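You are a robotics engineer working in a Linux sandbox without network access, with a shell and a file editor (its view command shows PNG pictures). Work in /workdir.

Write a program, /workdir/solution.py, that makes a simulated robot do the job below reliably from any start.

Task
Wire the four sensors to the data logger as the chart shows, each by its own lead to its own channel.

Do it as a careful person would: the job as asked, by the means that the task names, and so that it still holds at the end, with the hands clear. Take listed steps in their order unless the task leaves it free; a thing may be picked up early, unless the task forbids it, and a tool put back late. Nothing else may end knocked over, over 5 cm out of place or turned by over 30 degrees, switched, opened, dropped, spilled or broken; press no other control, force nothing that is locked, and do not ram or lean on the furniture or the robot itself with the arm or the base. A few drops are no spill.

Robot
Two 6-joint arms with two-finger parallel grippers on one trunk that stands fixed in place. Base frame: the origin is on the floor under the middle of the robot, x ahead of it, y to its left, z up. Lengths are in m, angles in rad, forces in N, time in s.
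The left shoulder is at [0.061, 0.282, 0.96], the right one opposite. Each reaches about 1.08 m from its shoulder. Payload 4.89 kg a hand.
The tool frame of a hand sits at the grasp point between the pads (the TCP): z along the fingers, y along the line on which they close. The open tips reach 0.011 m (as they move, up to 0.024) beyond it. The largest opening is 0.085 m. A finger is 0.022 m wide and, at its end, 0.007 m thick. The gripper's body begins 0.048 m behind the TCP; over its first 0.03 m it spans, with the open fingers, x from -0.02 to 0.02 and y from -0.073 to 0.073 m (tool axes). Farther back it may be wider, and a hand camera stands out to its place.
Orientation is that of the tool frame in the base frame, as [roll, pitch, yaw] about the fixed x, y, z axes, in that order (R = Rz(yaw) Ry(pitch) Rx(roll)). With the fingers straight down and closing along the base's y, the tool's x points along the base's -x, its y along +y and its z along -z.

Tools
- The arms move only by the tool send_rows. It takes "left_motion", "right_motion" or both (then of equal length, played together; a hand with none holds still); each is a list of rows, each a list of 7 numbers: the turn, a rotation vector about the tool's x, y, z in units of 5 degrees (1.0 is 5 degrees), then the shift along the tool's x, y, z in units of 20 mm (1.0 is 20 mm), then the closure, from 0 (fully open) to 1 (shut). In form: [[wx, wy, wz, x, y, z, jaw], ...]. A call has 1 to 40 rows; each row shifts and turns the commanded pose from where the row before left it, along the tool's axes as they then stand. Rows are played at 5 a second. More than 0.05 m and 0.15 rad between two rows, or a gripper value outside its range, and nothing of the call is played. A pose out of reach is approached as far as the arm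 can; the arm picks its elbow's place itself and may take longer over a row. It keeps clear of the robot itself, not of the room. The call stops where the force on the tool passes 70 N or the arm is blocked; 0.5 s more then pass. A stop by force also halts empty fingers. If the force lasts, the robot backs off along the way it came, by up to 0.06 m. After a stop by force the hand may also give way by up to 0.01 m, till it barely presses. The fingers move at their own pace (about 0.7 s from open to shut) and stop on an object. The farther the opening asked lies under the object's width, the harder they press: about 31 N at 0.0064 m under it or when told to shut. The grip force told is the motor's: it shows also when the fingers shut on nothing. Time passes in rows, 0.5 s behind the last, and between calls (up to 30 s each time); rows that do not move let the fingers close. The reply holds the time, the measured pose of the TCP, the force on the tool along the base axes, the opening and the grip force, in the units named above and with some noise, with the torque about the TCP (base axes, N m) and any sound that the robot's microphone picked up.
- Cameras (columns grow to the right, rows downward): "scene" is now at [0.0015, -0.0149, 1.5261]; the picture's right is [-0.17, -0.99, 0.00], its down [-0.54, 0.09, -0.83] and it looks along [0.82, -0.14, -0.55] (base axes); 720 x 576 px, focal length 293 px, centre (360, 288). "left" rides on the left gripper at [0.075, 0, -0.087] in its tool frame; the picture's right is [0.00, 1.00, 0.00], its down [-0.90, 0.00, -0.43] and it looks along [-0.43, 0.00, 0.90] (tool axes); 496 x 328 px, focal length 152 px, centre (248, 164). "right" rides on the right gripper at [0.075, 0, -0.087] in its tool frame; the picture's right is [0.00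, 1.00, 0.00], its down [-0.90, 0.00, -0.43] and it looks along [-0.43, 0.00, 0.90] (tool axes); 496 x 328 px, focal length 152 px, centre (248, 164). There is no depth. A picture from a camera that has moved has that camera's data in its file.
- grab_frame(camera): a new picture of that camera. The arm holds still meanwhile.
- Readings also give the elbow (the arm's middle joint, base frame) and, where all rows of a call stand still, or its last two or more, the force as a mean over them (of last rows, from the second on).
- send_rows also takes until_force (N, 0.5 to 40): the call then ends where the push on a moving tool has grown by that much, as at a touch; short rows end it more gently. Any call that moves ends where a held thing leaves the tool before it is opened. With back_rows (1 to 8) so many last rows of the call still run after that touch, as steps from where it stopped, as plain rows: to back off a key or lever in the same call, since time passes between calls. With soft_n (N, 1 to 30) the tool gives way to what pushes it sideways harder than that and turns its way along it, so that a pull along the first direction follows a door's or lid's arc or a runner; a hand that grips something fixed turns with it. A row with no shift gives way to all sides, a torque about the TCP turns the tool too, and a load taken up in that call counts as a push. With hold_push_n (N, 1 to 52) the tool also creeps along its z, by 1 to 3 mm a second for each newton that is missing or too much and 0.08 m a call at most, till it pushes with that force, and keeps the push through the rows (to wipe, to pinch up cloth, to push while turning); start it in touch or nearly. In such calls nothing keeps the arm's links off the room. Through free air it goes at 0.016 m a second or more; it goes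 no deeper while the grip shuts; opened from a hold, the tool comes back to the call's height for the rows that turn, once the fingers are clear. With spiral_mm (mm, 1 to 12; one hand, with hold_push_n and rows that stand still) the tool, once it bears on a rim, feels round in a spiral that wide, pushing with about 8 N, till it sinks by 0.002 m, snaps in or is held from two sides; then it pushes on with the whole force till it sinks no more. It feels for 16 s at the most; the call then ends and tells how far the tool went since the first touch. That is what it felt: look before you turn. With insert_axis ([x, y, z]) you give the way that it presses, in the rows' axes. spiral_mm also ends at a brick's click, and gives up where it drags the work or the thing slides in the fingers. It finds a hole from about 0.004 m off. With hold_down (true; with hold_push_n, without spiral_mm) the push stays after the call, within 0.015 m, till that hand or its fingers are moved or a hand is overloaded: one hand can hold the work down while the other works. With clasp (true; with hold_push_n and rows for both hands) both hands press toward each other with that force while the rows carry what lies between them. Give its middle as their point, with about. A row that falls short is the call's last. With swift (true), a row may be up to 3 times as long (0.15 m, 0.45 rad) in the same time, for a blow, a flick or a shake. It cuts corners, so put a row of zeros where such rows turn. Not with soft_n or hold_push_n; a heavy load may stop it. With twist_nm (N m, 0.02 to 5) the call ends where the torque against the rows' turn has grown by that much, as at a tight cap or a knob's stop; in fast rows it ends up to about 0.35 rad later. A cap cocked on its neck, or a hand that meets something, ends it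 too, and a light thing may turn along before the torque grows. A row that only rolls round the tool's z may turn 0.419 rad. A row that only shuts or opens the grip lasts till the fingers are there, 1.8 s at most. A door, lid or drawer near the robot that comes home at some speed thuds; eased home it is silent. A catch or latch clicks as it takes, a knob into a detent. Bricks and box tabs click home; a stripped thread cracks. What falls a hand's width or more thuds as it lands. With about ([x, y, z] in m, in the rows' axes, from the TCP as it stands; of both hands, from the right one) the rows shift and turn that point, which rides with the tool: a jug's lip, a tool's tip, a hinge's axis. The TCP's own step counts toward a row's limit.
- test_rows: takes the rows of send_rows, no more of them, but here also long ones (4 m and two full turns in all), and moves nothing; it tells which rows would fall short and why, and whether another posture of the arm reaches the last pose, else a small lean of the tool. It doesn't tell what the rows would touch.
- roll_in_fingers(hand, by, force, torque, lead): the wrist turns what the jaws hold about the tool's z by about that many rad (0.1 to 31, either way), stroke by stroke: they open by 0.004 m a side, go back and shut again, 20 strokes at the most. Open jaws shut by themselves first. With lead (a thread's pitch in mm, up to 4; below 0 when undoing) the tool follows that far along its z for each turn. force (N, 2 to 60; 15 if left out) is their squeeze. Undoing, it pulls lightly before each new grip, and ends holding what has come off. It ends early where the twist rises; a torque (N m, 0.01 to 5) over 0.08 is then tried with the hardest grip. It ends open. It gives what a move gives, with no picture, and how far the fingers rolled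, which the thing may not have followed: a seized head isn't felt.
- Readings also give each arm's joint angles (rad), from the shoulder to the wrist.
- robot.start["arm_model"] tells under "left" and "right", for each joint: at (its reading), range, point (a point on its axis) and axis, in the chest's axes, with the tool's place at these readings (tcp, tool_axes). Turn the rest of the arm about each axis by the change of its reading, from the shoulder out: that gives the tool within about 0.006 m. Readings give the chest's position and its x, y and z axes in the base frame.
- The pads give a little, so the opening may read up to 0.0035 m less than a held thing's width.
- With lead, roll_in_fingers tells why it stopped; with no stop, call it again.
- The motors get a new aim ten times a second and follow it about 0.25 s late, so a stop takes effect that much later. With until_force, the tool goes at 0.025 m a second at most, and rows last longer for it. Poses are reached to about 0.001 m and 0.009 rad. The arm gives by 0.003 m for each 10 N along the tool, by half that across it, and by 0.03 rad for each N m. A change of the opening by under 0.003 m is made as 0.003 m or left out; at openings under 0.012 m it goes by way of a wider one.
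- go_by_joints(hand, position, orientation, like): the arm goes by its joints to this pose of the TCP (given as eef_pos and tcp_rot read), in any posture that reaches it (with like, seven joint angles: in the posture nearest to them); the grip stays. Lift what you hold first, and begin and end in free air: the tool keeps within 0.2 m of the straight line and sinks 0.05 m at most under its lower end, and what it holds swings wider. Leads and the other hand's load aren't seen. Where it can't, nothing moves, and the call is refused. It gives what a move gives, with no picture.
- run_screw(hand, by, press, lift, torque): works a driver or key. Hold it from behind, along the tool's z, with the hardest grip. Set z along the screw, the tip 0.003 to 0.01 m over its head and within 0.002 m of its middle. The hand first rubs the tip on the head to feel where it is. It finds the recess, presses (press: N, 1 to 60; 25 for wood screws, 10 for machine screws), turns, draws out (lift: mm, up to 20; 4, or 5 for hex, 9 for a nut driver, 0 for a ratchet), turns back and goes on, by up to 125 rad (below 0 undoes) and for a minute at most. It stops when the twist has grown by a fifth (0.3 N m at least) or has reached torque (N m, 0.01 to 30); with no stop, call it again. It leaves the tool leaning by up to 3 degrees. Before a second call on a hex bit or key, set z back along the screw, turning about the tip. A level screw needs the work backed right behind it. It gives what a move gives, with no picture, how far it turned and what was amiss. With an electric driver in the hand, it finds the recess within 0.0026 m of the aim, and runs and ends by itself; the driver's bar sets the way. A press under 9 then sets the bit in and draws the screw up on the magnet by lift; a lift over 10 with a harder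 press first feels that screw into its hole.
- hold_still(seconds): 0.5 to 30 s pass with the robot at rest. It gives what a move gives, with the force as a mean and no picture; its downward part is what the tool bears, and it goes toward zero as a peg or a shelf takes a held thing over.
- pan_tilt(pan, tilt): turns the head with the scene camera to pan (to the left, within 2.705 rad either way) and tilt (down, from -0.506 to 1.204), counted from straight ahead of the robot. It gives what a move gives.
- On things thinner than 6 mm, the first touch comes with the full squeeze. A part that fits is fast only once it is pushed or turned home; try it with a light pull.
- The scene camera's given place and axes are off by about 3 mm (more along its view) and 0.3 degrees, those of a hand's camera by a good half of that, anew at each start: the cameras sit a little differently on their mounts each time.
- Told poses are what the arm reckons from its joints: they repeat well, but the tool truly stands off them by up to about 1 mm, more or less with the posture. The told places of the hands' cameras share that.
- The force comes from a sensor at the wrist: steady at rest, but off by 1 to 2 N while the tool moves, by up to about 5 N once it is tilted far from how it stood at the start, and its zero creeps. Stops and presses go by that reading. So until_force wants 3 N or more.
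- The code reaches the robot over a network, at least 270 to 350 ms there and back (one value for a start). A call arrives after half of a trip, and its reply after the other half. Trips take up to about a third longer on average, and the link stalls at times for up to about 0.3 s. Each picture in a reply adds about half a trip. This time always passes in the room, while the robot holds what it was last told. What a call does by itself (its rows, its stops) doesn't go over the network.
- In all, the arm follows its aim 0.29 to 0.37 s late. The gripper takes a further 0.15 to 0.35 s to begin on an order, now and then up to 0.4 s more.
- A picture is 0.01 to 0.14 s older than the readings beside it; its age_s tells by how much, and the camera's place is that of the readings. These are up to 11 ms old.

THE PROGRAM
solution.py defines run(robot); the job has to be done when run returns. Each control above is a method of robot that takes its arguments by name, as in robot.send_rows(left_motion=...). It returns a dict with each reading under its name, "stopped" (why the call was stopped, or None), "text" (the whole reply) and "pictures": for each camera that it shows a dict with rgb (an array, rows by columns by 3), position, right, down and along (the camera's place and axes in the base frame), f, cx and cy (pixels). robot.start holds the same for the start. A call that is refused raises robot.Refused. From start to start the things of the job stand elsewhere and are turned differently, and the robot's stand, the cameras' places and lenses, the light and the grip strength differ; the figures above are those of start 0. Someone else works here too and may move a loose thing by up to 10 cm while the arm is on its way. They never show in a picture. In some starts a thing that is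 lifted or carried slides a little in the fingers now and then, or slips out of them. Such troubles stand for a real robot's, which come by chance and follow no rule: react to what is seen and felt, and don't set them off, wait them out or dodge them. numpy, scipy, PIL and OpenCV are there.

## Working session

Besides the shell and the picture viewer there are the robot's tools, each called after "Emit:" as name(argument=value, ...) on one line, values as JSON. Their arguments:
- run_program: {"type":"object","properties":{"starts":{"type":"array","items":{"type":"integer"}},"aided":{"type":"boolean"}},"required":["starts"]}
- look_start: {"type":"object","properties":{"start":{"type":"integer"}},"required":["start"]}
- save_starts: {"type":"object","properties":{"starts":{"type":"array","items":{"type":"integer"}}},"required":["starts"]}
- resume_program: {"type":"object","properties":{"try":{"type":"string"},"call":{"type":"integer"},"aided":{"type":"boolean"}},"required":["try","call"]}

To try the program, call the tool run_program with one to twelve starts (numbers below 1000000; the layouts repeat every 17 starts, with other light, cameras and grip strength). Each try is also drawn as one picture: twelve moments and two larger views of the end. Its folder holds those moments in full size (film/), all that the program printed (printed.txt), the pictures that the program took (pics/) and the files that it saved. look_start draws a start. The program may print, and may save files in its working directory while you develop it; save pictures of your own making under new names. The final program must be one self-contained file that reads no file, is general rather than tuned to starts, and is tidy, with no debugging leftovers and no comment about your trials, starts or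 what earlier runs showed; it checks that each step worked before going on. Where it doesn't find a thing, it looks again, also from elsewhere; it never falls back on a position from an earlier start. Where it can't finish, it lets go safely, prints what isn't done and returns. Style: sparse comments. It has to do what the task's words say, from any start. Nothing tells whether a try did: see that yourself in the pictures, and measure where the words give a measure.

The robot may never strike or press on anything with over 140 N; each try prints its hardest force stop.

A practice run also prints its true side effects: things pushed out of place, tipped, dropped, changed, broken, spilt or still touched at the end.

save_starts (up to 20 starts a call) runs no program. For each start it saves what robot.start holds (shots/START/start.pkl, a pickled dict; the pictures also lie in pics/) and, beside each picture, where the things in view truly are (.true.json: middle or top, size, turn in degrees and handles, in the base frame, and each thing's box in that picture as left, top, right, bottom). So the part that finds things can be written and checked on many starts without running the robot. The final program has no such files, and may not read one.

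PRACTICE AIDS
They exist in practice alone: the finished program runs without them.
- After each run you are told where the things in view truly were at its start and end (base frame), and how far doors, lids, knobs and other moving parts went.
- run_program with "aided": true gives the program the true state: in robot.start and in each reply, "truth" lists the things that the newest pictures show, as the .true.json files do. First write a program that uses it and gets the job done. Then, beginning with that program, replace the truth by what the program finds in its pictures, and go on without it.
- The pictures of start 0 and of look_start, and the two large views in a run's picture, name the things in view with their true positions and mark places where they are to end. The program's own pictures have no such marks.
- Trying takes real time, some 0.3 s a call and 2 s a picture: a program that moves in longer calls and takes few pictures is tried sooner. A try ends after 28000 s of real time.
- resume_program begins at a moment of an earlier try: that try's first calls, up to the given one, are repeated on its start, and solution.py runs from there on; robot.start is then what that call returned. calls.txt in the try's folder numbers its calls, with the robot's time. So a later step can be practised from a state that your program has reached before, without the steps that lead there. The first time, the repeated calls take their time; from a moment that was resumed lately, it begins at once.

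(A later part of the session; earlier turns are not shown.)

```bash
cd /workdir; ls; wc -l src/*.py; cat mk.sh mkx.sh; cat src/a_head.py src/h_job.py
```

```text
__pycache__
brief.sh
camtrue.pkl
core0.py
dev.py
ed.py
exp1.py
exp2.py
exp3.py
exp4.py
lib.py
lib_old.py
mk.sh
mkx.sh
mont.py
mot.py
pc.py
pics
prep1.py
prep2.py
runs
s.sh
setup.pkl
shots
solution.py
sq.py
src
src_v1
src_v2
st.py
start0
t1.py
t10.py
t11.py
t12.py
t13.py
t14.py
t15.py
t16.py
t17.py
t18.py
t19.py
t2.py
t3.py
t4.py
t5.py
t6.py
t7.py
t8.py
t9.py
util.py
v
zoom.py
   95 src/a_head.py
   97 src/b_view.py
  137 src/c_rig.py
  100 src/d_plug.py
  109 src/e_grasp.py
   64 src/f_arms.py
  106 src/g_chart.py
  425 src/h_job.py
 1133 total
#!/bin/bash
cd /workdir; cat src/[a-h]_*.py > lib.py; cat lib.py dev.py > solution.py; python3 -m py_compile solution.py
#!/bin/bash
# mkx.sh exp.py "settings"
cd /workdir; cat src/[a-h]_*.py > lib.py; (cat lib.py dev.py; echo; echo "$2"; cat $1) > solution.py; python3 -m py_compile solution.py
"""Wire the four sensors to the data logger as the channel chart shows."""
from collections import Counter
from dataclasses import dataclass, replace
from functools import cached_property
from itertools import permutations

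import cv2
import numpy as np
from PIL import Image, ImageDraw, ImageFont
from scipy.ndimage import map_coordinates
from scipy.optimize import least_squares, minimize
from scipy.spatial import cKDTree
from scipy.spatial.transform import Rotation
from scipy.special import expit

HANDS = {"left": 1, "right": -1}
SENSORS = ("OIL PRESSURE", "THROTTLE", "WHEEL SPEED", "DAMPER TRAVEL")
CHANNELS = ("CH 1", "CH 2", "CH 3", "CH 4", "CH 5")
UP = np.array([0.0, 0.0, 1.0])
BENCH, BENCH_DEPTH = 0.74, 0.25
STROKE, PAD = 0.085, 0.022
TRAVEL = 0.115
PITCH = 0.21
GRIP_BACK = 0.006
GIVE = np.array([0.0002, 0.00017, 0.0003])
TRIES = 12

# Places for a hand camera: back from the rig, aside from its middle and, for the chart, up.
LOOKOUTS = ((0.25, 0.32), (0.17, 0.45), (0.33, 0.2), (0.1, 0.25))
CHART_EYES = ((0.11, -0.07, 0.165), (0.09, 0.0, 0.22), (0.06, -0.07, 0.2), (0.07, -0.14, 0.24),
              (0.1, 0.08, 0.2), (0.14, -0.07, 0.24), (0.1, -0.18, 0.2), (0.14, 0.0, 0.165))

# The hand camera in the tool frame: its place, then its right, down and along.
EYE = np.array([0.075, 0.0, -0.087])
LENS = np.array([[0.0, 1.0, 0.0], [-0.9023, 0.0, -0.431], [-0.431, 0.0, 0.9023]])

# A plug along its axis, measured from its middle: from, to, radius at either end.
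PLUG_PARTS = {
    "cord": (-0.032, -0.024, 0.0023, 0.0023),
    "boot": (-0.024, -0.014, 0.0028, 0.0042),
    "sleeve": (-0.014, 0.0035, 0.0069, 0.0069),
    "nut": (0.0035, 0.014, 0.0065, 0.0065),
}
PLUG_RADIUS, PIN_TIP, SEATED = 0.007, 0.0235, 0.0145
SOCKET_HEIGHT = 0.048

# Against the bench top: log chroma (red/green, blue/green), the share of it from which a tint
# counts, and the least brightness.
HUES = {
    "red": ((0.75, 0.25), 0.25, 0.2),
    "green": ((-0.8, -0.13), 0.22, 0.22),
    "blue": ((-0.5, 0.93), 0.38, 0.18),
    "yellow": ((-0.08, -0.58), 0.25, 0.5),
}
GREY = (-0.2, 0.3)
LUMA = np.float32([0.299, 0.587, 0.114])


def heading(yaw):
    return np.array([np.cos(yaw), np.sin(yaw), 0.0])


def turn(axis, angle):
    return Rotation.from_euler(axis, angle).as_matrix()


def wrap(angle):
    return (angle + np.pi) % (2 * np.pi) - np.pi


def tool(yaw=0.0, pitch=0.0, roll=0.0):
    """Fingers down with the camera trailing; pitch swings the tips ahead, roll to the left."""
    return turn("z", yaw) @ turn("x", roll) @ turn("y", -pitch) @ np.diag([-1.0, 1.0, -1.0])


def ramp(values, zero, one):
    return np.float32(np.clip((values - zero) / (one - zero), 0, 1))


def corners(xs, ys, zs):
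    return np.array([(x, y, z) for x in xs for y in ys for z in zs])


def climb(score, start, step):
    """The local maximum of score near start, and its height."""
    simplex = np.vstack([start, start + step * np.eye(len(start))])
    best = minimize(lambda p: -score(p), start, method="Nelder-Mead",
                    options={"initial_simplex": simplex, "xatol": step / 30, "fatol": 1e-2})
    return best.x, -best.fun


def pick(image, uv):
    return map_coordinates(image, [uv[..., 1], uv[..., 0]], order=1, mode="nearest")


# ---------------------------------------------------------------- the job

class Trouble(Exception):
    pass


def first(attempts, failure):
    """The result of the first attempt that has one."""
    for result in attempts:
        if result is not None:
            return result
    raise Trouble(failure)


def camera_pose(eye, yaw, pitch):
    return np.array([*(eye - tool(yaw, pitch) @ EYE), yaw, pitch, 0.0])


def at_height(pose, z):
    return np.array([*pose[:2], z, *pose[3:]])


class Job:
    """The left hand serves the logger and the right hand the sensors; an end is (hand, colour)."""

    def __init__(self, robot):
        self.arms = Arms(robot)
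        self.offset = {hand: np.zeros(3) for hand in HANDS}
        self.wood = dict.fromkeys(HANDS)
        self.rig = None
        self.sockets = {}
        self.tries = Counter()
        self.shifts = Counter()
        self.awkward = set()
        self.shifted = None

    def views(self, poses):
        """Takes the hands to these poses and gives their views."""
        if not self.arms.play({hand: [pose] for hand, pose in poses.items()}, rest=2):
            raise Trouble("a hand was stopped on its way")
        return {hand: View(self.arms.picture(hand), self.offset[hand], self.wood[hand]) for hand in poses}

    def look(self, hand, pose):
        return self.views({hand: pose})[hand]

    # Finding the sockets and reading the chart.

    def survey(self):
        plain = [self.views({hand: [0.62, side * y, 0.92, 0, -0.26, 0] for hand, side in HANDS.items()})
                 for y in (0.22, 0.3)]
        self.offset = {hand: camera_offset([views[hand] for views in plain]) for hand in HANDS}
        note("offset", self.offset)
        foot, yaw = first((self.overview(*place) for place in ((0.72, 0.0), (0.62, 0.15), (0.66, -0.15))),
                          "the logger wasn't found")
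        rows, named = {}, {}
        for hand, name in zip(HANDS, ("logger's", "sensors'")):
            attempts = (self.socket_row(hand, foot, yaw, shift)
                        for shift in ((0, 0, 0), (0.015, 0.02, 0.005), (-0.025, -0.02, 0.01)))
            rows[hand], named[hand] = first(attempts, f"the {name} sockets weren't made out")
        self.rig = rig = Rig(rows["left"], rows["right"])
        note("rig", rows["left"].mean(0), rows["right"].mean(0), rig.yaw)
        self.arms.move("left", self.lookout("left"))
        chart = first(self.chart_readings(), "the chart couldn't be read")
        note("read", np.array(read.log).round(2).ravel())
        for colour, (sensor, channel) in chart.items():
            print(f"{SENSORS[sensor]}: {colour} lead to {CHANNELS[channel]}")
            self.sockets["left", colour], self.sockets["right", colour] = named["left"][channel], named["right"][sensor]

    def overview(self, x, y):
        views = self.views({hand: [x, y + 0.23 * side, 1.0, 0, 0.26, 0] for hand, side in HANDS.items()})
        self.wood = {hand: view.wood_colour() for hand, view in views.items()}
        return None if any(wood is None for wood in self.wood.values()) else find_logger(views.values())

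    def socket_row(self, hand, foot, yaw, shift):
        """That hand's sockets from left to right and by their labels, or None."""
        if hand == "left":
            eyes, row = ((0.06, 0.14), (-0.06, 0.1), (0.06, 0.1)), ((-0.13, 0.13), len(CHANNELS), 0.011)
        else:
            eyes, row = ((-0.42, 0.1), (-0.335, 0.1), (-0.25, 0.1)), ((-0.52, -0.14), len(SENSORS), 0.008)
        views = [self.look(hand, camera_pose(foot + turn("z", yaw) @ np.add((-0.13, *eye), shift), yaw, 0.96))
                 for eye in eyes]
        sockets = find_sockets(views, foot, yaw, *row)
        named = sockets is not None and read_labels(views, sockets, yaw, hand)
        return (sockets, named) if named else None

    def chart_readings(self):
        """Reads the chart from place after place, and yields what two of them agree on."""
        rig, readings = self.rig, []
        for back, aside, up in CHART_EYES:
            eye = rig.middle - back * rig.ahead + aside * rig.left + up * UP
            chart = read_chart(self.look("right", camera_pose(eye, rig.yaw["right"], 1.05)))
            if chart and chart in readings:
                yield chart
            readings.append(chart)

    # Choosing what to do next.

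    def open_ends(self):
        return [end for end in self.sockets if end not in self.rig.seated]

    def wire(self):
        """Goes on until a last look shows every plug home, or the tries for the open ends are used up."""
        while ends := [end for end in self.open_ends() if self.tries[end] < TRIES]:
            self.work_on(ends)
            if not self.open_ends():
                self.rig.seated = {end: socket for end, socket in self.sockets.items() if self.sits_home(end)}

    def work_on(self, ends):
        for place in LOOKOUTS:
            views = self.look_out(place)
            if plugs := {end: plug for end, plug in self.loose_plugs(views).items() if end in ends}:
                note("plugs", len(plugs), len(self.open_ends()))
                end = self.next_end(plugs)
                self.tries[end] += 1
                return self.connect(end, plugs[end], views[end[0]])
        end = min(ends, key=self.tries.__getitem__)
        self.tries[end] += 2
        depth = self.plug_depth(end)
        return self.fetch(end) if depth is None else self.press_home(end, depth)

    def retire(self):
        """Lets go of whatever is still held and lifts both hands clear."""
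        for hand in HANDS:
            if self.arms.gap[hand] < STROKE:
                self.arms.move(hand, at_height(self.arms.pose(hand), BENCH + 0.027), until_force=4)
                self.let_go(hand, PAD)
        self.arms.play({hand: [self.lookout(hand)] for hand in HANDS})

    def lookout(self, hand, place=LOOKOUTS[0]):
        back, aside = place
        eye = self.rig.middle - back * self.rig.ahead + HANDS[hand] * aside * self.rig.left + 0.25 * UP
        return camera_pose(eye, self.rig.yaw[hand], 0.17)

    def look_out(self, place=LOOKOUTS[0]):
        return self.views({hand: self.lookout(hand, place) for hand in HANDS})

    def loose_plugs(self, views):
        """The loose plug for each open end, as far as the views show them."""
        rig, found = self.rig, {}
        for colour in {colour for _, colour in self.open_ends()}:
            hands = [hand for hand, own in self.open_ends() if own == colour]
            seen = [p for hand, view in views.items() for p in find_plugs(view, colour, rig, rig.floor[hand])]
            plugs = []
            for plug in sorted(seen, key=lambda p: -p.match):
                if len(plugs) < len(hands) and all(np.linalg.norm(plug.middle - p.middle) > 0.06 for p in plugs):
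                    plugs.append(plug)
            for plug in sorted(plugs, key=lambda p: -abs(rig.aside(p.middle))):
                hand = max(hands, key=lambda h: rig.aside(plug.middle) * HANDS[h])
                hands.remove(hand)
                found[hand, colour] = plug
        return found

    def next_end(self, plugs):
        """Cramped plugs go first, and the logger before the sensors. A lead is not laid over loose
        plugs, nor looped behind a loose lead, which the loop would push off the bench."""
        rig = self.rig
        back = {end: rig.back(plug.middle) for end, plug in plugs.items()}

        def cost(end):
            hand, colour = end
            others = [p.middle - self.sockets[end] for other, p in plugs.items() if other != end]
            covered = sum(np.interp(-p @ rig.ahead, (0.1, 0.19, 0.2), (3.0, 1.5, 0.0))
                          for p in others if -0.09 < p @ rig.left * HANDS[hand] < 0.045)
            second = any(own == colour for _, own in rig.seated)
            outer = any(back[other] > max(back[end], 0.15) for other in plugs if other[1] != colour)
            urgent = end == self.shifted or deep_grasp(plugs[end]).hits(rig)
            return (0.7 * self.tries[end] - 2 * urgent - (end == self.shifted) + covered
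                    + 0.7 * (second and outer) + 0.3 * (hand == "right") - back[end])
        return min(plugs, key=cost)

    # Handling one plug.

    def connect(self, end, plug, wide):
        hand, colour = end
        note("== connect", end, self.tries[end], plug.middle, round(plug.yaw, 2))
        self.shifted = None
        plug, view = self.hover(hand, plug)
        if plug is None:
            return self.fetch(end)
        leads = lead_points(view, wide, self.rig, plug.middle, 0.2)
        others = np.vstack([points for own, points in leads.items() if own != colour])
        grasp = deep_grasp(plug)
        crowded = grasp.crowding(others) > 3 * self.tries[end]
        note("deep", grasp.hits(self.rig), grasp.crowding(others), end in self.awkward)
        if grasp.hits(self.rig) or crowded or end in self.awkward:
            self.awkward.discard(end)
            return self.shift_plug(end, plug, leads[colour], others)
        if not self.take(hand, grasp):
            self.awkward.add(end)
            return self.let_go(hand, grasp.gap)
        taken = self.arms.pose(hand)
        held = tool(*taken[3:]).T @ (plug.middle - taken[:3]) * [1, 0, 1]
        snapped = self.plug_in(end, held)
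        if not snapped and self.holds(hand, grasp):
            self.set_down(hand, taken + [*self.free_way(plug, grasp, others), 0, 0, 0], TRAVEL)
        self.let_go(hand, grasp.gap)
        if snapped and self.sits_home(end):
            self.rig.seated[end] = self.sockets[end]

    def above(self, hand, grasp):
        pose = at_height(grasp.pose(), BENCH + TRAVEL)
        pose[3] = HANDS[hand] + wrap(pose[3] - HANDS[hand])
        return pose

    def hover(self, hand, plug):
        """Looks at the plug from just above: from aside where it is hidden, and anew where it was moved."""
        for aside in (0.0, 0.0, 0.05, -0.05):
            pose = self.above(hand, deep_grasp(plug))
            view = self.look(hand, pose + [*(aside * heading(plug.yaw + np.pi / 2)), 0, 0, 0])
            plugs = find_plugs(view, plug.colour, self.rig, self.rig.floor[hand], plug.middle, 0.14)
            scores = [p.match - np.linalg.norm(p.middle - plug.middle) for p in plugs]
            if max(scores, default=0) > 0.6:
                last, plug = plug, plugs[np.argmax(scores)]
                note("hover", plug.middle - last.middle, round(plug.yaw - last.yaw, 2), round(float(plug.match), 2))
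                if np.linalg.norm(plug.middle - last.middle) < 0.02 and abs(wrap(plug.yaw - last.yaw)) < 0.4:
                    return plug, view
        return None, None

    def shift_plug(self, end, plug, cord, others):
        """Moves a plug that can't be taken for plugging where it lies to a free place."""
        hand = end[0]
        grasps = shallow_grasps(plug) + cord_grasps(plug, cord, self.rig)
        grasps = [grasp for grasp in grasps if not grasp.hits(self.rig, -0.003)]
        if not grasps:
            note("no way to shift it")
            return

        def cost(grasp):
            tight = grasp.hits(self.rig, 0.003) + 2 * grasp.hits(self.rig, 0.0)
            far = max(np.linalg.norm(grasp.spot - plug.middle) - 0.02, 0) / 0.05
            return (1.5 * tight + np.log(1 + grasp.crowding(others) / 4) + far + 0.3 * (grasp.kind == "drag")
                    + self.shifts[end, grasp.kind])

        grasp = min(grasps, key=cost)
        self.shifts[end, grasp.kind] += 1
        way = self.free_way(plug, grasp, others, 0.025)
        note("shift", grasp.kind, grasp.crowding(others), grasp.spot - plug.middle, way)
        if self.slide(hand, grasp, way):
            self.shifted = end

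    def fetch(self, end):
        """Drags a lead whose plug is out of sight or reach across the open bench, by its outermost cord."""
        rig, (own, colour) = self.rig, end
        middle = rig.middle - BENCH_DEPTH / 2 * rig.ahead
        leads = lead_points(*self.look_out().values(), rig, middle, 0.5)
        spots = [spot for spot, _ in cord_spots(leads.pop(colour)) if 0.03 < rig.back(spot) < BENCH_DEPTH - 0.005]
        grasps = [grasp for spot in spots if not (grasp := drag_grasp(spot, rig)).hits(rig)]
        note("fetch", end, len(spots), len(grasps))
        if not grasps:
            return
        others, root = np.vstack(list(leads.values())), rig.anchor(colour, middle - HANDS[own] * 0.3 * rig.left)
        grasp = max(grasps, key=lambda g: np.linalg.norm(g.spot - root) - 0.02 * np.log1p(g.crowding(others)))
        hand = max(HANDS, key=lambda h: rig.aside(grasp.spot) * HANDS[h])
        back = rig.back(grasp.spot)
        note("shift drag", hand, grasp.spot, back)
        self.slide(hand, grasp, (back - (0.08 if back > 0.14 else 0.2)) * rig.ahead)

    def slide(self, hand, grasp, way):
        """Drags or lifts a lead by that way and lets it go; tells whether it got hold."""
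        if grasp.kind == "drag":
            if reached := self.lower(hand, grasp):
                self.arms.shift(hand, way, step=0.004, hold_push_n=4, until_force=9)
                rep(self.arms, hand, "dragged")
        elif reached := self.take(hand, grasp):
            self.set_down(hand, self.arms.pose(hand) + [*way, 0, 0, 0], 0.05)
        self.let_go(hand, grasp.gap)
        return reached

    def free_way(self, plug, grasp, others, least=0.0):
        """A short shift that takes the plug clear of the rig and the other leads."""
        rig, tree = self.rig, cKDTree(np.vstack([others[:, :2], [[9, 9]]]))
        body = np.linspace(-0.02, 0.014, 5)[:, None] * plug.axis

        def worth(way):
            middle, length = plug.middle + way, np.linalg.norm(way)
            room = min(tree.query((middle + body)[:, :2])[0].min(), 0.03)
            crossed = np.mean(tree.query(np.linspace(plug.middle, middle, 20)[:, :2])[0] < 0.004) * length
            beyond = [0.06 - rig.back(middle), rig.back(middle) + 0.05 - BENCH_DEPTH, abs(rig.aside(middle)) - 0.45,
                      np.linalg.norm(middle - rig.anchor(plug.colour, middle)) - 0.53]
            blocked = deep_grasp(plug).hits(rig, 0.012, way) or grasp.hits(rig, 0.001, way / 2)
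            return room - 0.1 * length - max(0.03 * way @ plug.axis, -0.25 * way @ plug.axis) - 0.3 * crossed - max(*beyond, 0) - blocked

        return max((length * heading(yaw) for length in (least, 0.035, 0.045, 0.06, 0.08, 0.1, 0.12)
                    for yaw in np.arange(16) * np.pi / 8), key=worth)

    def lower(self, hand, grasp):
        """Lowers the fingers until they touch; tells whether they came down far enough."""
        arms, high = self.arms, self.above(hand, grasp)
        low = at_height(high, grasp.pose()[2])
        arms.gap[hand] = grasp.gap
        arms.move(hand, high, rest=4)
        if arms.move(hand, at_height(low, low[2] + 0.015), until_force=6, rest=0):
            arms.move(hand, low, step=0.0015, until_force=3.5, rest=2)
        height = grasp.heights[0] + arms.pose(hand)[2] - low[2]
        rep(arms, hand, f"down {height:.4f}")
        return height < grasp.heights[1]

    def take(self, hand, grasp):
        """Tells whether the fingers have shut on what they should."""
        if not self.lower(hand, grasp):
            return False
        if self.arms.reply["stopped"] or grasp.heights[0] < 0:
            self.arms.shift(hand, 0.0008 * UP, rest=0)
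        self.arms.grip(hand, grasp.squeeze)
        rep(self.arms, hand, "grip")
        return self.holds(hand, grasp)

    def holds(self, hand, grasp):
        return grasp.widths[0] < self.arms.opening(hand) < grasp.widths[1]

    def carry(self, hand, pose, height):
        z = BENCH + height
        return self.arms.move(hand, at_height(self.arms.pose(hand), z), at_height(pose, z), pose,
                              step=0.015, until_force=10, rest=2)

    def set_down(self, hand, pose, height):
        self.carry(hand, at_height(pose, pose[2] + 0.015), height)
        rep(self.arms, hand, "carried")
        self.arms.move(hand, at_height(self.arms.pose(hand), pose[2] + 0.001), until_force=4, step=0.004)

    def let_go(self, hand, gap):
        self.arms.grip(hand, gap)
        pose = self.arms.pose(hand)
        self.arms.move(hand, at_height(pose, max(pose[2], BENCH + TRAVEL)), step=0.015, rest=0)
        self.arms.gap[hand] = STROKE

    # Plugging in.

    def plug_in(self, end, held):
        """Tells whether the plug snapped home; if not, it is drawn back again."""
        arms, hand = self.arms, end[0]
        socket, yaw = self.sockets[end], self.rig.yaw[hand]
        ahead, R = heading(yaw), tool(yaw, PITCH)

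        def pose(back):
            return np.array([*(socket - back * ahead - R @ held), yaw, PITCH, 0.0])

        def load():
            return arms.force(hand) - idle

        def ease(share):
            arms.shift(hand, share * load() * GIVE, step=0.003, rest=2)

        def press(least):
            start = arms.pose(hand)[:3]
            for _ in range(10):
                push, place = -load() @ ahead, arms.pose(hand)[:3]
                if (arms.snapped or push > 33 or (push > 13 and (place - start) @ ahead < least)
                        or (place - pose(SEATED)[:3]) @ ahead > 0.007):
                    return
                arms.shift(hand, 0.0025 * ahead + 0.7 * (load() + push * ahead) * GIVE, step=0.002, rest=2)
                rep(arms, hand, f"push {(arms.pose(hand) - pose(SEATED))[:5] * 1e3}")

        carried = self.carry(hand, pose(0.05), TRAVEL)
        rep(arms, hand, "stage")
        truth(arms, hand, end[1], held)
        if not carried or arms.opening(hand) < 0.012:
            return False
        idle, arms.snapped = arms.force(hand), False
        if arms.move(hand, pose(0.049), pose(PIN_TIP + 0.004), until_force=4, rest=2):
            arms.move(hand, pose(PIN_TIP + 0.003), pose(SEATED - 0.003), step=0.0015, until_force=3.5, rest=2)
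        rep(arms, hand, f"touch {(arms.pose(hand) - pose(SEATED))[:5] * 1e3}")
        press(0.001)
        ease(1.0)
        if not arms.snapped and (pose(SEATED) - arms.pose(hand))[:3] @ ahead > -0.004:
            arms.move(hand, rest=2, hold_push_n=8, spiral_mm=6, insert_axis=[*map(float, R.T @ ahead)])
            rep(arms, hand, f"spiral {(arms.pose(hand) - pose(SEATED))[:5] * 1e3}")
            ease(0.7)
            press(0.0005)
            ease(1.0)
        rep(arms, hand, f"eased {(arms.pose(hand) - pose(SEATED))[:5] * 1e3}")
        if not arms.snapped:
            arms.shift(hand, -0.03 * ahead, step=0.006)
        return arms.snapped

    def press_home(self, end, depth):
        """Presses on a plug that sticks in its socket without being known to have snapped."""
        arms, (hand, colour) = self.arms, end
        yaw = self.rig.yaw[hand]
        height = SOCKET_HEIGHT - PLUG_RADIUS + 0.0015
        grasp = deep_grasp(Plug(colour, self.sockets[end] - depth * heading(yaw), yaw))
        pressed = self.take(hand, replace(grasp, heights=(height, height + 0.003)))
        if pressed:
            idle = arms.force(hand)
            arms.shift(hand, 0.014 * heading(yaw), step=0.001, until_force=25)
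            rep(arms, hand, "pressed")
            arms.shift(hand, (arms.force(hand) - idle) * GIVE, step=0.003, rest=2)
            rep(arms, hand, "eased")
        self.let_go(hand, grasp.gap)
        if pressed and self.sits_home(end):
            self.rig.seated[end] = self.sockets[end]

    def plug_depth(self, end):
        """How far the plug's middle is seen to stand before its socket, or None if it isn't there."""
        hand, colour = end
        socket, yaw = self.sockets[end], self.rig.yaw[hand]
        depths = np.arange(0.008, 0.03, 0.0005)
        for back, aside in ((0.085, 0.0), (0.085, 0.06), (0.085, -0.06)):
            view = self.look(hand, camera_pose(socket + turn("z", yaw) @ (-back, aside, 0.15), yaw, PITCH))
            match = plug_match(view, view.tints[colour], socket - depths[:, None] * heading(yaw), heading(yaw))
            note("depth", end, round(depths[match.argmax()] * 1e3, 1), round(float(match.max()), 2))
            if match.max() > 0.55:
                return depths[match.argmax()]
        return None

    def sits_home(self, end):
        depth = self.plug_depth(end)
        return depth is not None and depth < SEATED + 0.006


def run(robot):
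    job = Job(robot)
    try:
        job.survey()
        job.wire()
    except (Trouble, robot.Refused) as trouble:
        print("Stopped:", trouble)
    if not job.sockets:
        print("Not done: no lead is plugged in.")
        return
    job.retire()
    for hand, colour in job.open_ends():
        print(f"Not done: the {colour} lead isn't plugged into {'the logger' if hand == 'left' else 'its sensor'}.")
    if not job.open_ends():
        print("All four sensors are wired.")
```

```bash
cd /workdir; cat src/b_view.py src/c_rig.py src/d_plug.py
```

```text
# ---------------------------------------------------------------- pictures

class View:
    """A hand camera's picture; offset is the camera's mounting error in the tool frame."""

    def __init__(self, picture, offset=np.zeros(3), wood=None):
        self.rgb = np.asarray(picture["rgb"], np.float32)
        self.axes = np.array([picture["right"], picture["down"], picture["along"]], float)
        self.R = self.axes.T @ LENS
        self.tcp = np.array(picture["position"], float) - self.R @ EYE
        self.eye = self.tcp + self.R @ (EYE + offset)
        self.f = float(picture["f"])
        self.centre = np.array([picture["cx"], picture["cy"]]) - 0.5
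        self.wood = wood

    def project(self, points):
        q = (np.asarray(points, float) - self.eye) @ self.axes.T
        return self.centre + self.f * q[..., :2] / np.maximum(q[..., 2:], 1e-3)

    def ray(self, uv):
        uv = (np.asarray(uv, float) - self.centre) / self.f
        d = np.concatenate([uv, np.ones(uv.shape[:-1] + (1,))], -1) @ self.axes
        return d / np.linalg.norm(d, axis=-1, keepdims=True)

    def at_height(self, uv, z):
        d = self.ray(uv)
        return self.eye + d * ((z - self.eye[2]) / d[..., 2])[..., None]

    def sample(self, image, points):
        uv = self.project(points).astype(np.float32)
        return cv2.remap(image, uv[..., 0], uv[..., 1], cv2.INTER_LINEAR)

    def outline(self, points):
        mask = np.zeros(self.rgb.shape[:2], np.uint8)
        hull = cv2.convexHull(np.int32(np.clip(self.project(points), -2000, 2000) * 16))
        return cv2.fillConvexPoly(mask, hull, 1, cv2.LINE_8, 4)

    def clear(self):
        """The part of the picture that the open gripper leaves free."""
        mask = np.ones(self.rgb.shape[:2], np.uint8)
        half = np.array([(0, 254), (46, 254), (46, 200), (51, 181), (74, 181), (102, 218),
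                         (132, 226), (250, 326), (250, 330), (0, 330)])
        for side in (1, -1):
            cv2.fillPoly(mask, [np.int32(half * [side, 1] + [self.centre[0] + 0.5, 0])], 0)
        return mask

    def wood_colour(self):
        r, g, b = self.rgb.transpose(2, 0, 1)
        woody = (r > 1.05 * g) & (g > 1.12 * b) & (r < 1.8 * g) & (g < 2.2 * b) & (r > 70)
        woody &= self.clear() > 0
        return np.median(self.rgb[woody], axis=0) if woody.sum() > 2000 else None

    @cached_property
    def tints(self):
        """Per pixel, how far it shows each lead's colour, bare metal or black."""
        log = np.log(cv2.GaussianBlur(self.rgb, (0, 0), 0.9) / self.wood + 0.05)
        a, b = log[..., 0] - log[..., 1], log[..., 2] - log[..., 1]
        light = cv2.GaussianBlur(self.rgb @ LUMA, (0, 0), 0.5) / (self.wood @ LUMA)
        tints = {}
        for colour, ((ca, cb), begin, dimmest) in HUES.items():
            size = np.hypot(ca, cb)
            along, off = (a * ca + b * cb) / size, np.abs(a * cb - b * ca) / size
            tints[colour] = (ramp(along / size, begin, begin + 0.4) * ramp(light, dimmest, 1.5 * dimmest)
                             * ramp(0.45 * along - off, -0.12, 0.0))
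        tints["any"] = np.max(list(tints.values()), axis=0)
        tints["black"] = ramp(light, 0.6, 0.25) * (1 - tints["any"])
        tints["metal"] = ramp(np.hypot(a - GREY[0], b - GREY[1]), 0.32, 0.14) * (1 - tints["black"])
        return tints


def camera_offset(views):
    """The camera's mounting error, from where the edges of the open pads appear."""
    view = views[0]
    grey = cv2.GaussianBlur(np.mean([v.rgb.mean(axis=2) for v in views], axis=0), (0, 0), 0.8)
    down, right = np.gradient(grey)

    def project(points, offset):
        q = (points - EYE - offset[..., None, :]) @ LENS.T
        return view.centre + view.f * q[..., :2] / q[..., 2:]

    edges = (((0.011, 0.048, 0.0094), (0.011, 0.0435, 0.0094)),
             ((0.009, 0.0425, 0.0094), (-0.009, 0.0425, 0.0094)),
             ((-0.011, 0.0425, 0.006), (-0.011, 0.0425, -0.021)))
    lines = np.array([np.linspace(a, b, 10) * [1, side, 1] for a, b in edges for side in (1, -1)])
    du, dv = np.diff(project(lines[:, [0, -1]], np.zeros(3)), axis=1)[:, 0].T
    nu, nv = np.array([-dv, du])[..., None] * (np.sign(lines[:, 0, 1]) / np.hypot(du, dv))[:, None]

    def contrast(offset):
        uv = project(lines, offset[..., None, :])
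        steps = (pick(right, uv) * nu + pick(down, uv) * nv).mean(axis=-1)
        return 10 * np.sqrt(np.maximum(steps, 0)).mean(axis=-1)

    steps = np.linspace(-0.008, 0.008, 17)
    grid = corners(steps, steps, steps)
    return climb(contrast, grid[contrast(grid).argmax()], 0.0005)[0]


# ---------------------------------------------------------------- logger and sensors

def find_logger(views):
    """The foot of the middle of the logger's face and the way into it, or None."""
    masks, seeds = [], []
    for view in views:
        r, g, b = cv2.GaussianBlur(view.rgb, (0, 0), 0.8).transpose(2, 0, 1)
        red = np.uint8((r > 1.7 * g + 8) & (r > 1.7 * b + 8) & (g - b < 0.17 * r))
        solid = cv2.morphologyEx(red, cv2.MORPH_OPEN, np.ones((5, 5), np.uint8))
        red &= cv2.dilate(solid, np.ones((9, 9), np.uint8))
        red = cv2.morphologyEx(red, cv2.MORPH_CLOSE, np.ones((9, 9), np.uint8)) & view.clear()
        masks.append((view, red, view.clear()))
        _, _, stats, middles = cv2.connectedComponentsWithStats(red)
        for area, middle in zip(stats[1:, cv2.CC_STAT_AREA], middles[1:]):
            if area > 200 and view.ray(middle)[2] < -0.15:
                seeds.append(view.at_height(middle, BENCH + 0.055))
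    box = corners((0.001, 0.067), (-0.1, 0.1), (0.005, 0.081))

    def overlap(p):
        points = box @ turn("z", 5 * p[2]).T + [p[0], p[1], BENCH]
        both, either = 0, 1
        for view, red, clear in masks:
            shape = view.outline(points)
            near = cv2.dilate(shape, np.ones((15, 15), np.uint8))
            both += np.count_nonzero(shape & red)
            either += np.count_nonzero(shape & clear | near & red)
        return both / either

    fits = [climb(overlap, np.array([x - 0.02, y, 0.0]), 0.02)
            for x, y, _ in seeds if 0.4 < x < 1.1 and abs(y) < 0.8]
    if not fits:
        return None
    (x, y, yaw), quality = max(fits, key=lambda fit: fit[1])
    return (np.array([x, y, BENCH]), 5 * yaw) if quality > 0.6 else None


def find_sockets(views, foot, yaw, span, count, radius):
    """Left to right, the count roundest spots of the upright plane through foot, or None."""
    ahead, left = heading(yaw), heading(yaw + np.pi / 2)
    images = [np.sqrt(cv2.GaussianBlur(v.rgb, (0, 0), 0.6)) for v in views]
    reach = int(radius * 1000)
    distance = np.hypot(*np.mgrid[-reach - 1:reach + 2, -reach - 1:reach + 2])
    rings = [np.float32(np.clip(1 - abs(distance - r), 0, 1)) for r in range(1, reach + 1)]
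    rings = [ring / ring.sum() for ring in rings]

    def round_map(image):
        means = np.array([cv2.filter2D(image, -1, ring) for ring in rings])
        total = cv2.filter2D(image * image, -1, sum(rings) / reach) - means.mean(axis=0) ** 2
        return means.var(axis=0).sum(axis=-1) / (total.sum(axis=-1) + 0.05)

    angles = np.linspace(0, 2 * np.pi, 32, endpoint=False)[:, None]
    disc = np.linspace(0.001, radius, 14)[:, None, None] * (np.cos(angles) * left + np.sin(angles) * UP)

    def roundness(point):
        shares = []
        for view, image in zip(views, images):
            uv = view.project(point + disc)
            colours = np.array([pick(image[..., k], uv) for k in range(3)])
            shares.append(colours.mean(axis=2).var(axis=1).sum() / (colours.var(axis=(1, 2)).sum() + 0.05))
        return np.mean(shares)

    xs, ys = np.arange(-0.026, 0.0261, 0.002), np.arange(*span, 0.001)
    zs = SOCKET_HEIGHT + np.arange(-0.02, 0.0201, 0.001)
    wall = foot + ys[:, None] * left + zs[:, None, None] * UP
    scores = np.array([np.mean([round_map(v.sample(image, wall + x * ahead))
                                for v, image in zip(views, images)], axis=0) for x in xs])
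    scores[:, :12] = scores[:, -12:] = 0
    spots = []
    for _ in range(3 * count):
        i, j, k = np.unravel_index(scores.argmax(), scores.shape)
        scores[:, :, abs(ys - ys[k]) < 0.006] = 0
        spots.append(climb(roundness, wall[j, k] + xs[i] * ahead, 0.001))
    sockets = []
    for point, quality in sorted(spots, key=lambda spot: -spot[1]):
        if quality > 0.55 and len(sockets) < count and all(abs((point - s) @ left) > 0.025 for s in sockets):
            sockets.append(point)
    if len(sockets) < count:
        return None
    sockets = np.array(sorted(sockets, key=lambda s: -s @ left))
    row = np.linspace(sockets[0], sockets[-1], count)
    return sockets if np.abs(sockets - row).max() < 0.004 else None


class Rig:
    """The logger and the sensors: their sockets, and the room that they take."""

    def __init__(self, channels, sensors):
        self.sockets = {"left": channels, "right": sensors}
        self.yaw = {hand: np.arctan2(*(row[0] - row[-1])[1::-1]) - np.pi / 2
                    for hand, row in self.sockets.items()}
        self.floor = {hand: row[:, 2].mean() - SOCKET_HEIGHT for hand, row in self.sockets.items()}
        self.middle = (channels[0] + sensors[-1]) / 2
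        self.ahead = heading(np.mean(list(self.yaw.values())))
        self.left = np.cross(UP, self.ahead)
        self.seated = {}
        # Each block: a socket, its yaw, the extent about that socket and the colours that it shows.
        logger = channels[2], self.yaw["left"]
        self.blocks = [(*logger, (-0.002, 0.07), 0.101, (-0.043, 0.035), ("red",)),
                       (*logger, (-0.003, 0.08), 0.113, (-0.048, -0.042), ())]
        for socket in sensors:
            sensor = socket, self.yaw["right"]
            self.blocks += [(*sensor, (-0.003, 0.003), 0.035, (-0.048, -0.012), ()),
                            (*sensor, (-0.004, 0.058), 0.037, (-0.048, -0.042), ()),
                            (*sensor, (-0.001, 0.15), 0.017, (-0.012, 0.014), tuple(HUES)),
                            (*sensor, (0.008, 0.06), 0.014, (0.0, 0.034), ())]

    def back(self, points):
        return (self.middle - points) @ self.ahead

    def aside(self, points):
        return (points - self.middle) @ self.left

    def anchor(self, colour, otherwise):
        """The socket that holds one end of that lead."""
        return next((socket for (_, own), socket in self.seated.items() if own == colour), otherwise)

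    def all_blocks(self):
        return self.blocks + [(socket, self.yaw[hand], (-0.04, 0.0), 0.008, (-0.008, 0.008), (colour,))
                              for (hand, colour), socket in self.seated.items()]

    def hits(self, points, margin):
        """Whether any of the points lies in or under a block."""
        for socket, yaw, (near, far), half, (_, top), _ in self.all_blocks():
            x, y, z = ((points - socket) @ turn("z", yaw)).T
            if np.any((x > near - margin) & (x < far + margin) & (abs(y) < half + margin) & (z < top + margin)):
                return True
        return False

    def free_tint(self, view, colour):
        """The view's tint of that colour, without what the rig shows of it."""
        hidden = np.zeros(view.rgb.shape[:2], np.uint8)
        for socket, yaw, xs, half, zs, colours in self.all_blocks():
            if colour in colours:
                hidden |= view.outline(socket + corners(xs, (-half, half), zs) @ turn("z", yaw).T)
        return view.tints[colour] * (1 - cv2.dilate(hidden, np.ones((3, 3), np.uint8)))


# ---------------------------------------------------------------- plugs

@dataclass
class Plug:
    colour: str
    middle: np.ndarray
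    yaw: float
    match: float = 0.0

    @property
    def axis(self):
        return heading(self.yaw)


def draw_plug(view, rays, plug):
    """Per ray, the share of its pixel that each part of the plug covers."""
    w, axis = plug.middle - view.eye, plug.axis
    cos = rays @ axis
    sin = np.sqrt(np.maximum(1 - cos ** 2, 1e-3))
    aside = abs(rays @ np.cross(axis, w)) / sin
    along = (rays @ w * cos - w @ axis) / sin ** 2
    soft = 0.45 * (w @ view.axes[2]) / view.f
    shares, left = {}, 1.0
    for name, (a, b, ra, rb) in list(PLUG_PARTS.items())[::1 if w @ axis > 0 else -1]:
        radius = np.interp(along, (a, b), (ra, rb))
        depth = np.sqrt(np.maximum(radius ** 2 - aside ** 2, 0)) * abs(cos) / sin
        cover = (expit((radius - aside) / soft) * expit((along + depth - a) * sin / soft)
                 * expit((b - along + depth) * sin / soft))
        shares[name] = np.minimum(cover, left)
        left = left - shares[name]
    return shares


def plug_match(view, tint, middles, axes):
    """Near 1 where a coloured sleeve stands out, with a black boot behind it and a bare nut ahead."""
    middles, axes = np.broadcast_arrays(middles[..., None, :], axes[..., None, :])
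    side = np.cross(view.eye - middles, axes)
    side /= np.linalg.norm(side, axis=-1, keepdims=True)
    near = np.cross(axes, side)

    def mean(image, alongs, asides, radius):
        along, aside = np.array([(a, s) for a in alongs for s in asides]).T[..., None] / 1000
        lift = np.sqrt(np.maximum((radius / 1000) ** 2 - aside ** 2, 0))
        return pick(image, view.project(middles + along * axes + aside * side + lift * near)).mean(axis=-1)

    sleeve = mean(tint, (-10, -7, -4, -1), (-4.5, 0, 4.5), 7) - 0.6 * mean(tint, (-10, -5, 0), (-12, 12), 0)
    nut = mean(view.tints["metal"] - tint, (7, 9.5, 12), (-3, 0, 3), 6.5)
    boot = mean(view.tints["black"] - 0.5 * view.tints["metal"], (-22, -20), (-1, 1), 3)
    cord = mean(tint - view.tints["black"], (-28, -31), (0,), 2)
    return 0.4 * sleeve + 0.3 * nut + 0.22 * boot + 0.08 * cord


def fit_plug(view, tint, guess):
    """The plug near the guess whose drawing suits the picture best."""
    v, u = np.nonzero(view.outline(guess.middle + corners(*[(-0.036, 0.036)] * 3)))
    rays = view.ray(np.stack([u, v], axis=-1))
    near = np.linalg.norm(np.cross(rays, guess.middle - view.eye), axis=1) < 0.036
    rays, coloured, black = rays[near], tint[v, u][near], view.tints["black"][v, u][near]

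    def moved(p):
        return Plug(guess.colour, guess.middle + [0.01 * p[0], 0.01 * p[1], 0], wrap(guess.yaw + 0.5 * p[2]))

    def misfit(p):
        part = draw_plug(view, rays, moved(p))
        return np.concatenate([coloured - part["sleeve"] - part["cord"], black - part["boot"], 0.7 * p])

    return moved(least_squares(misfit, np.zeros(3), method="lm", xtol=1e-3, ftol=1e-5, max_nfev=150).x)


def find_plugs(view, colour, rig, floor, around=None, reach=0.6):
    """The plugs of that colour that lie on the bench in this view, the clearest first."""
    around = view.eye if around is None else around
    steps = np.arange(-reach, reach, 0.002)
    grid = np.stack(np.meshgrid(around[0] + steps, around[1] + steps, [floor + PLUG_RADIUS], indexing="ij"), -1)[:, :, 0]
    tint = rig.free_tint(view, colour)
    disc = np.float32(np.hypot(*np.mgrid[-3:4, -3:4]) < 3.1)
    fill = cv2.filter2D(view.sample(tint * view.clear(), grid), -1, disc / disc.sum())
    back = rig.back(grid)
    fill[(back < -0.16) | (back > BENCH_DEPTH + 0.01) | (np.linalg.norm(grid - view.eye, axis=-1) > 0.6)] = 0
    yaws = np.arange(24) * np.pi / 12
    axes = np.array([heading(yaw) for yaw in yaws])
    nearby = corners(*[np.linspace(-0.008, 0.008, 9)] * 2, [0.0])
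    plugs = []
    for _ in range(12):
        if fill.max() < 0.45:
            break
        spot = grid[np.unravel_index(fill.argmax(), fill.shape)]
        fill[np.linalg.norm(grid - spot, axis=-1) < 0.014] = 0
        middles = (spot + nearby)[:, None] + 0.005 * axes
        match = plug_match(view, tint, middles, axes)
        i, j = np.unravel_index(match.argmax(), match.shape)
        if match[i, j] < 0.35:
            continue
        plug = fit_plug(view, tint, Plug(colour, middles[i, j], yaws[j]))
        plug.match = plug_match(view, tint, plug.middle, plug.axis)
        if plug.match > 0.6 and all(np.linalg.norm(plug.middle - p.middle) > 0.015 for p in plugs):
            plugs.append(plug)
    return sorted(plugs, key=lambda plug: -plug.match)
```

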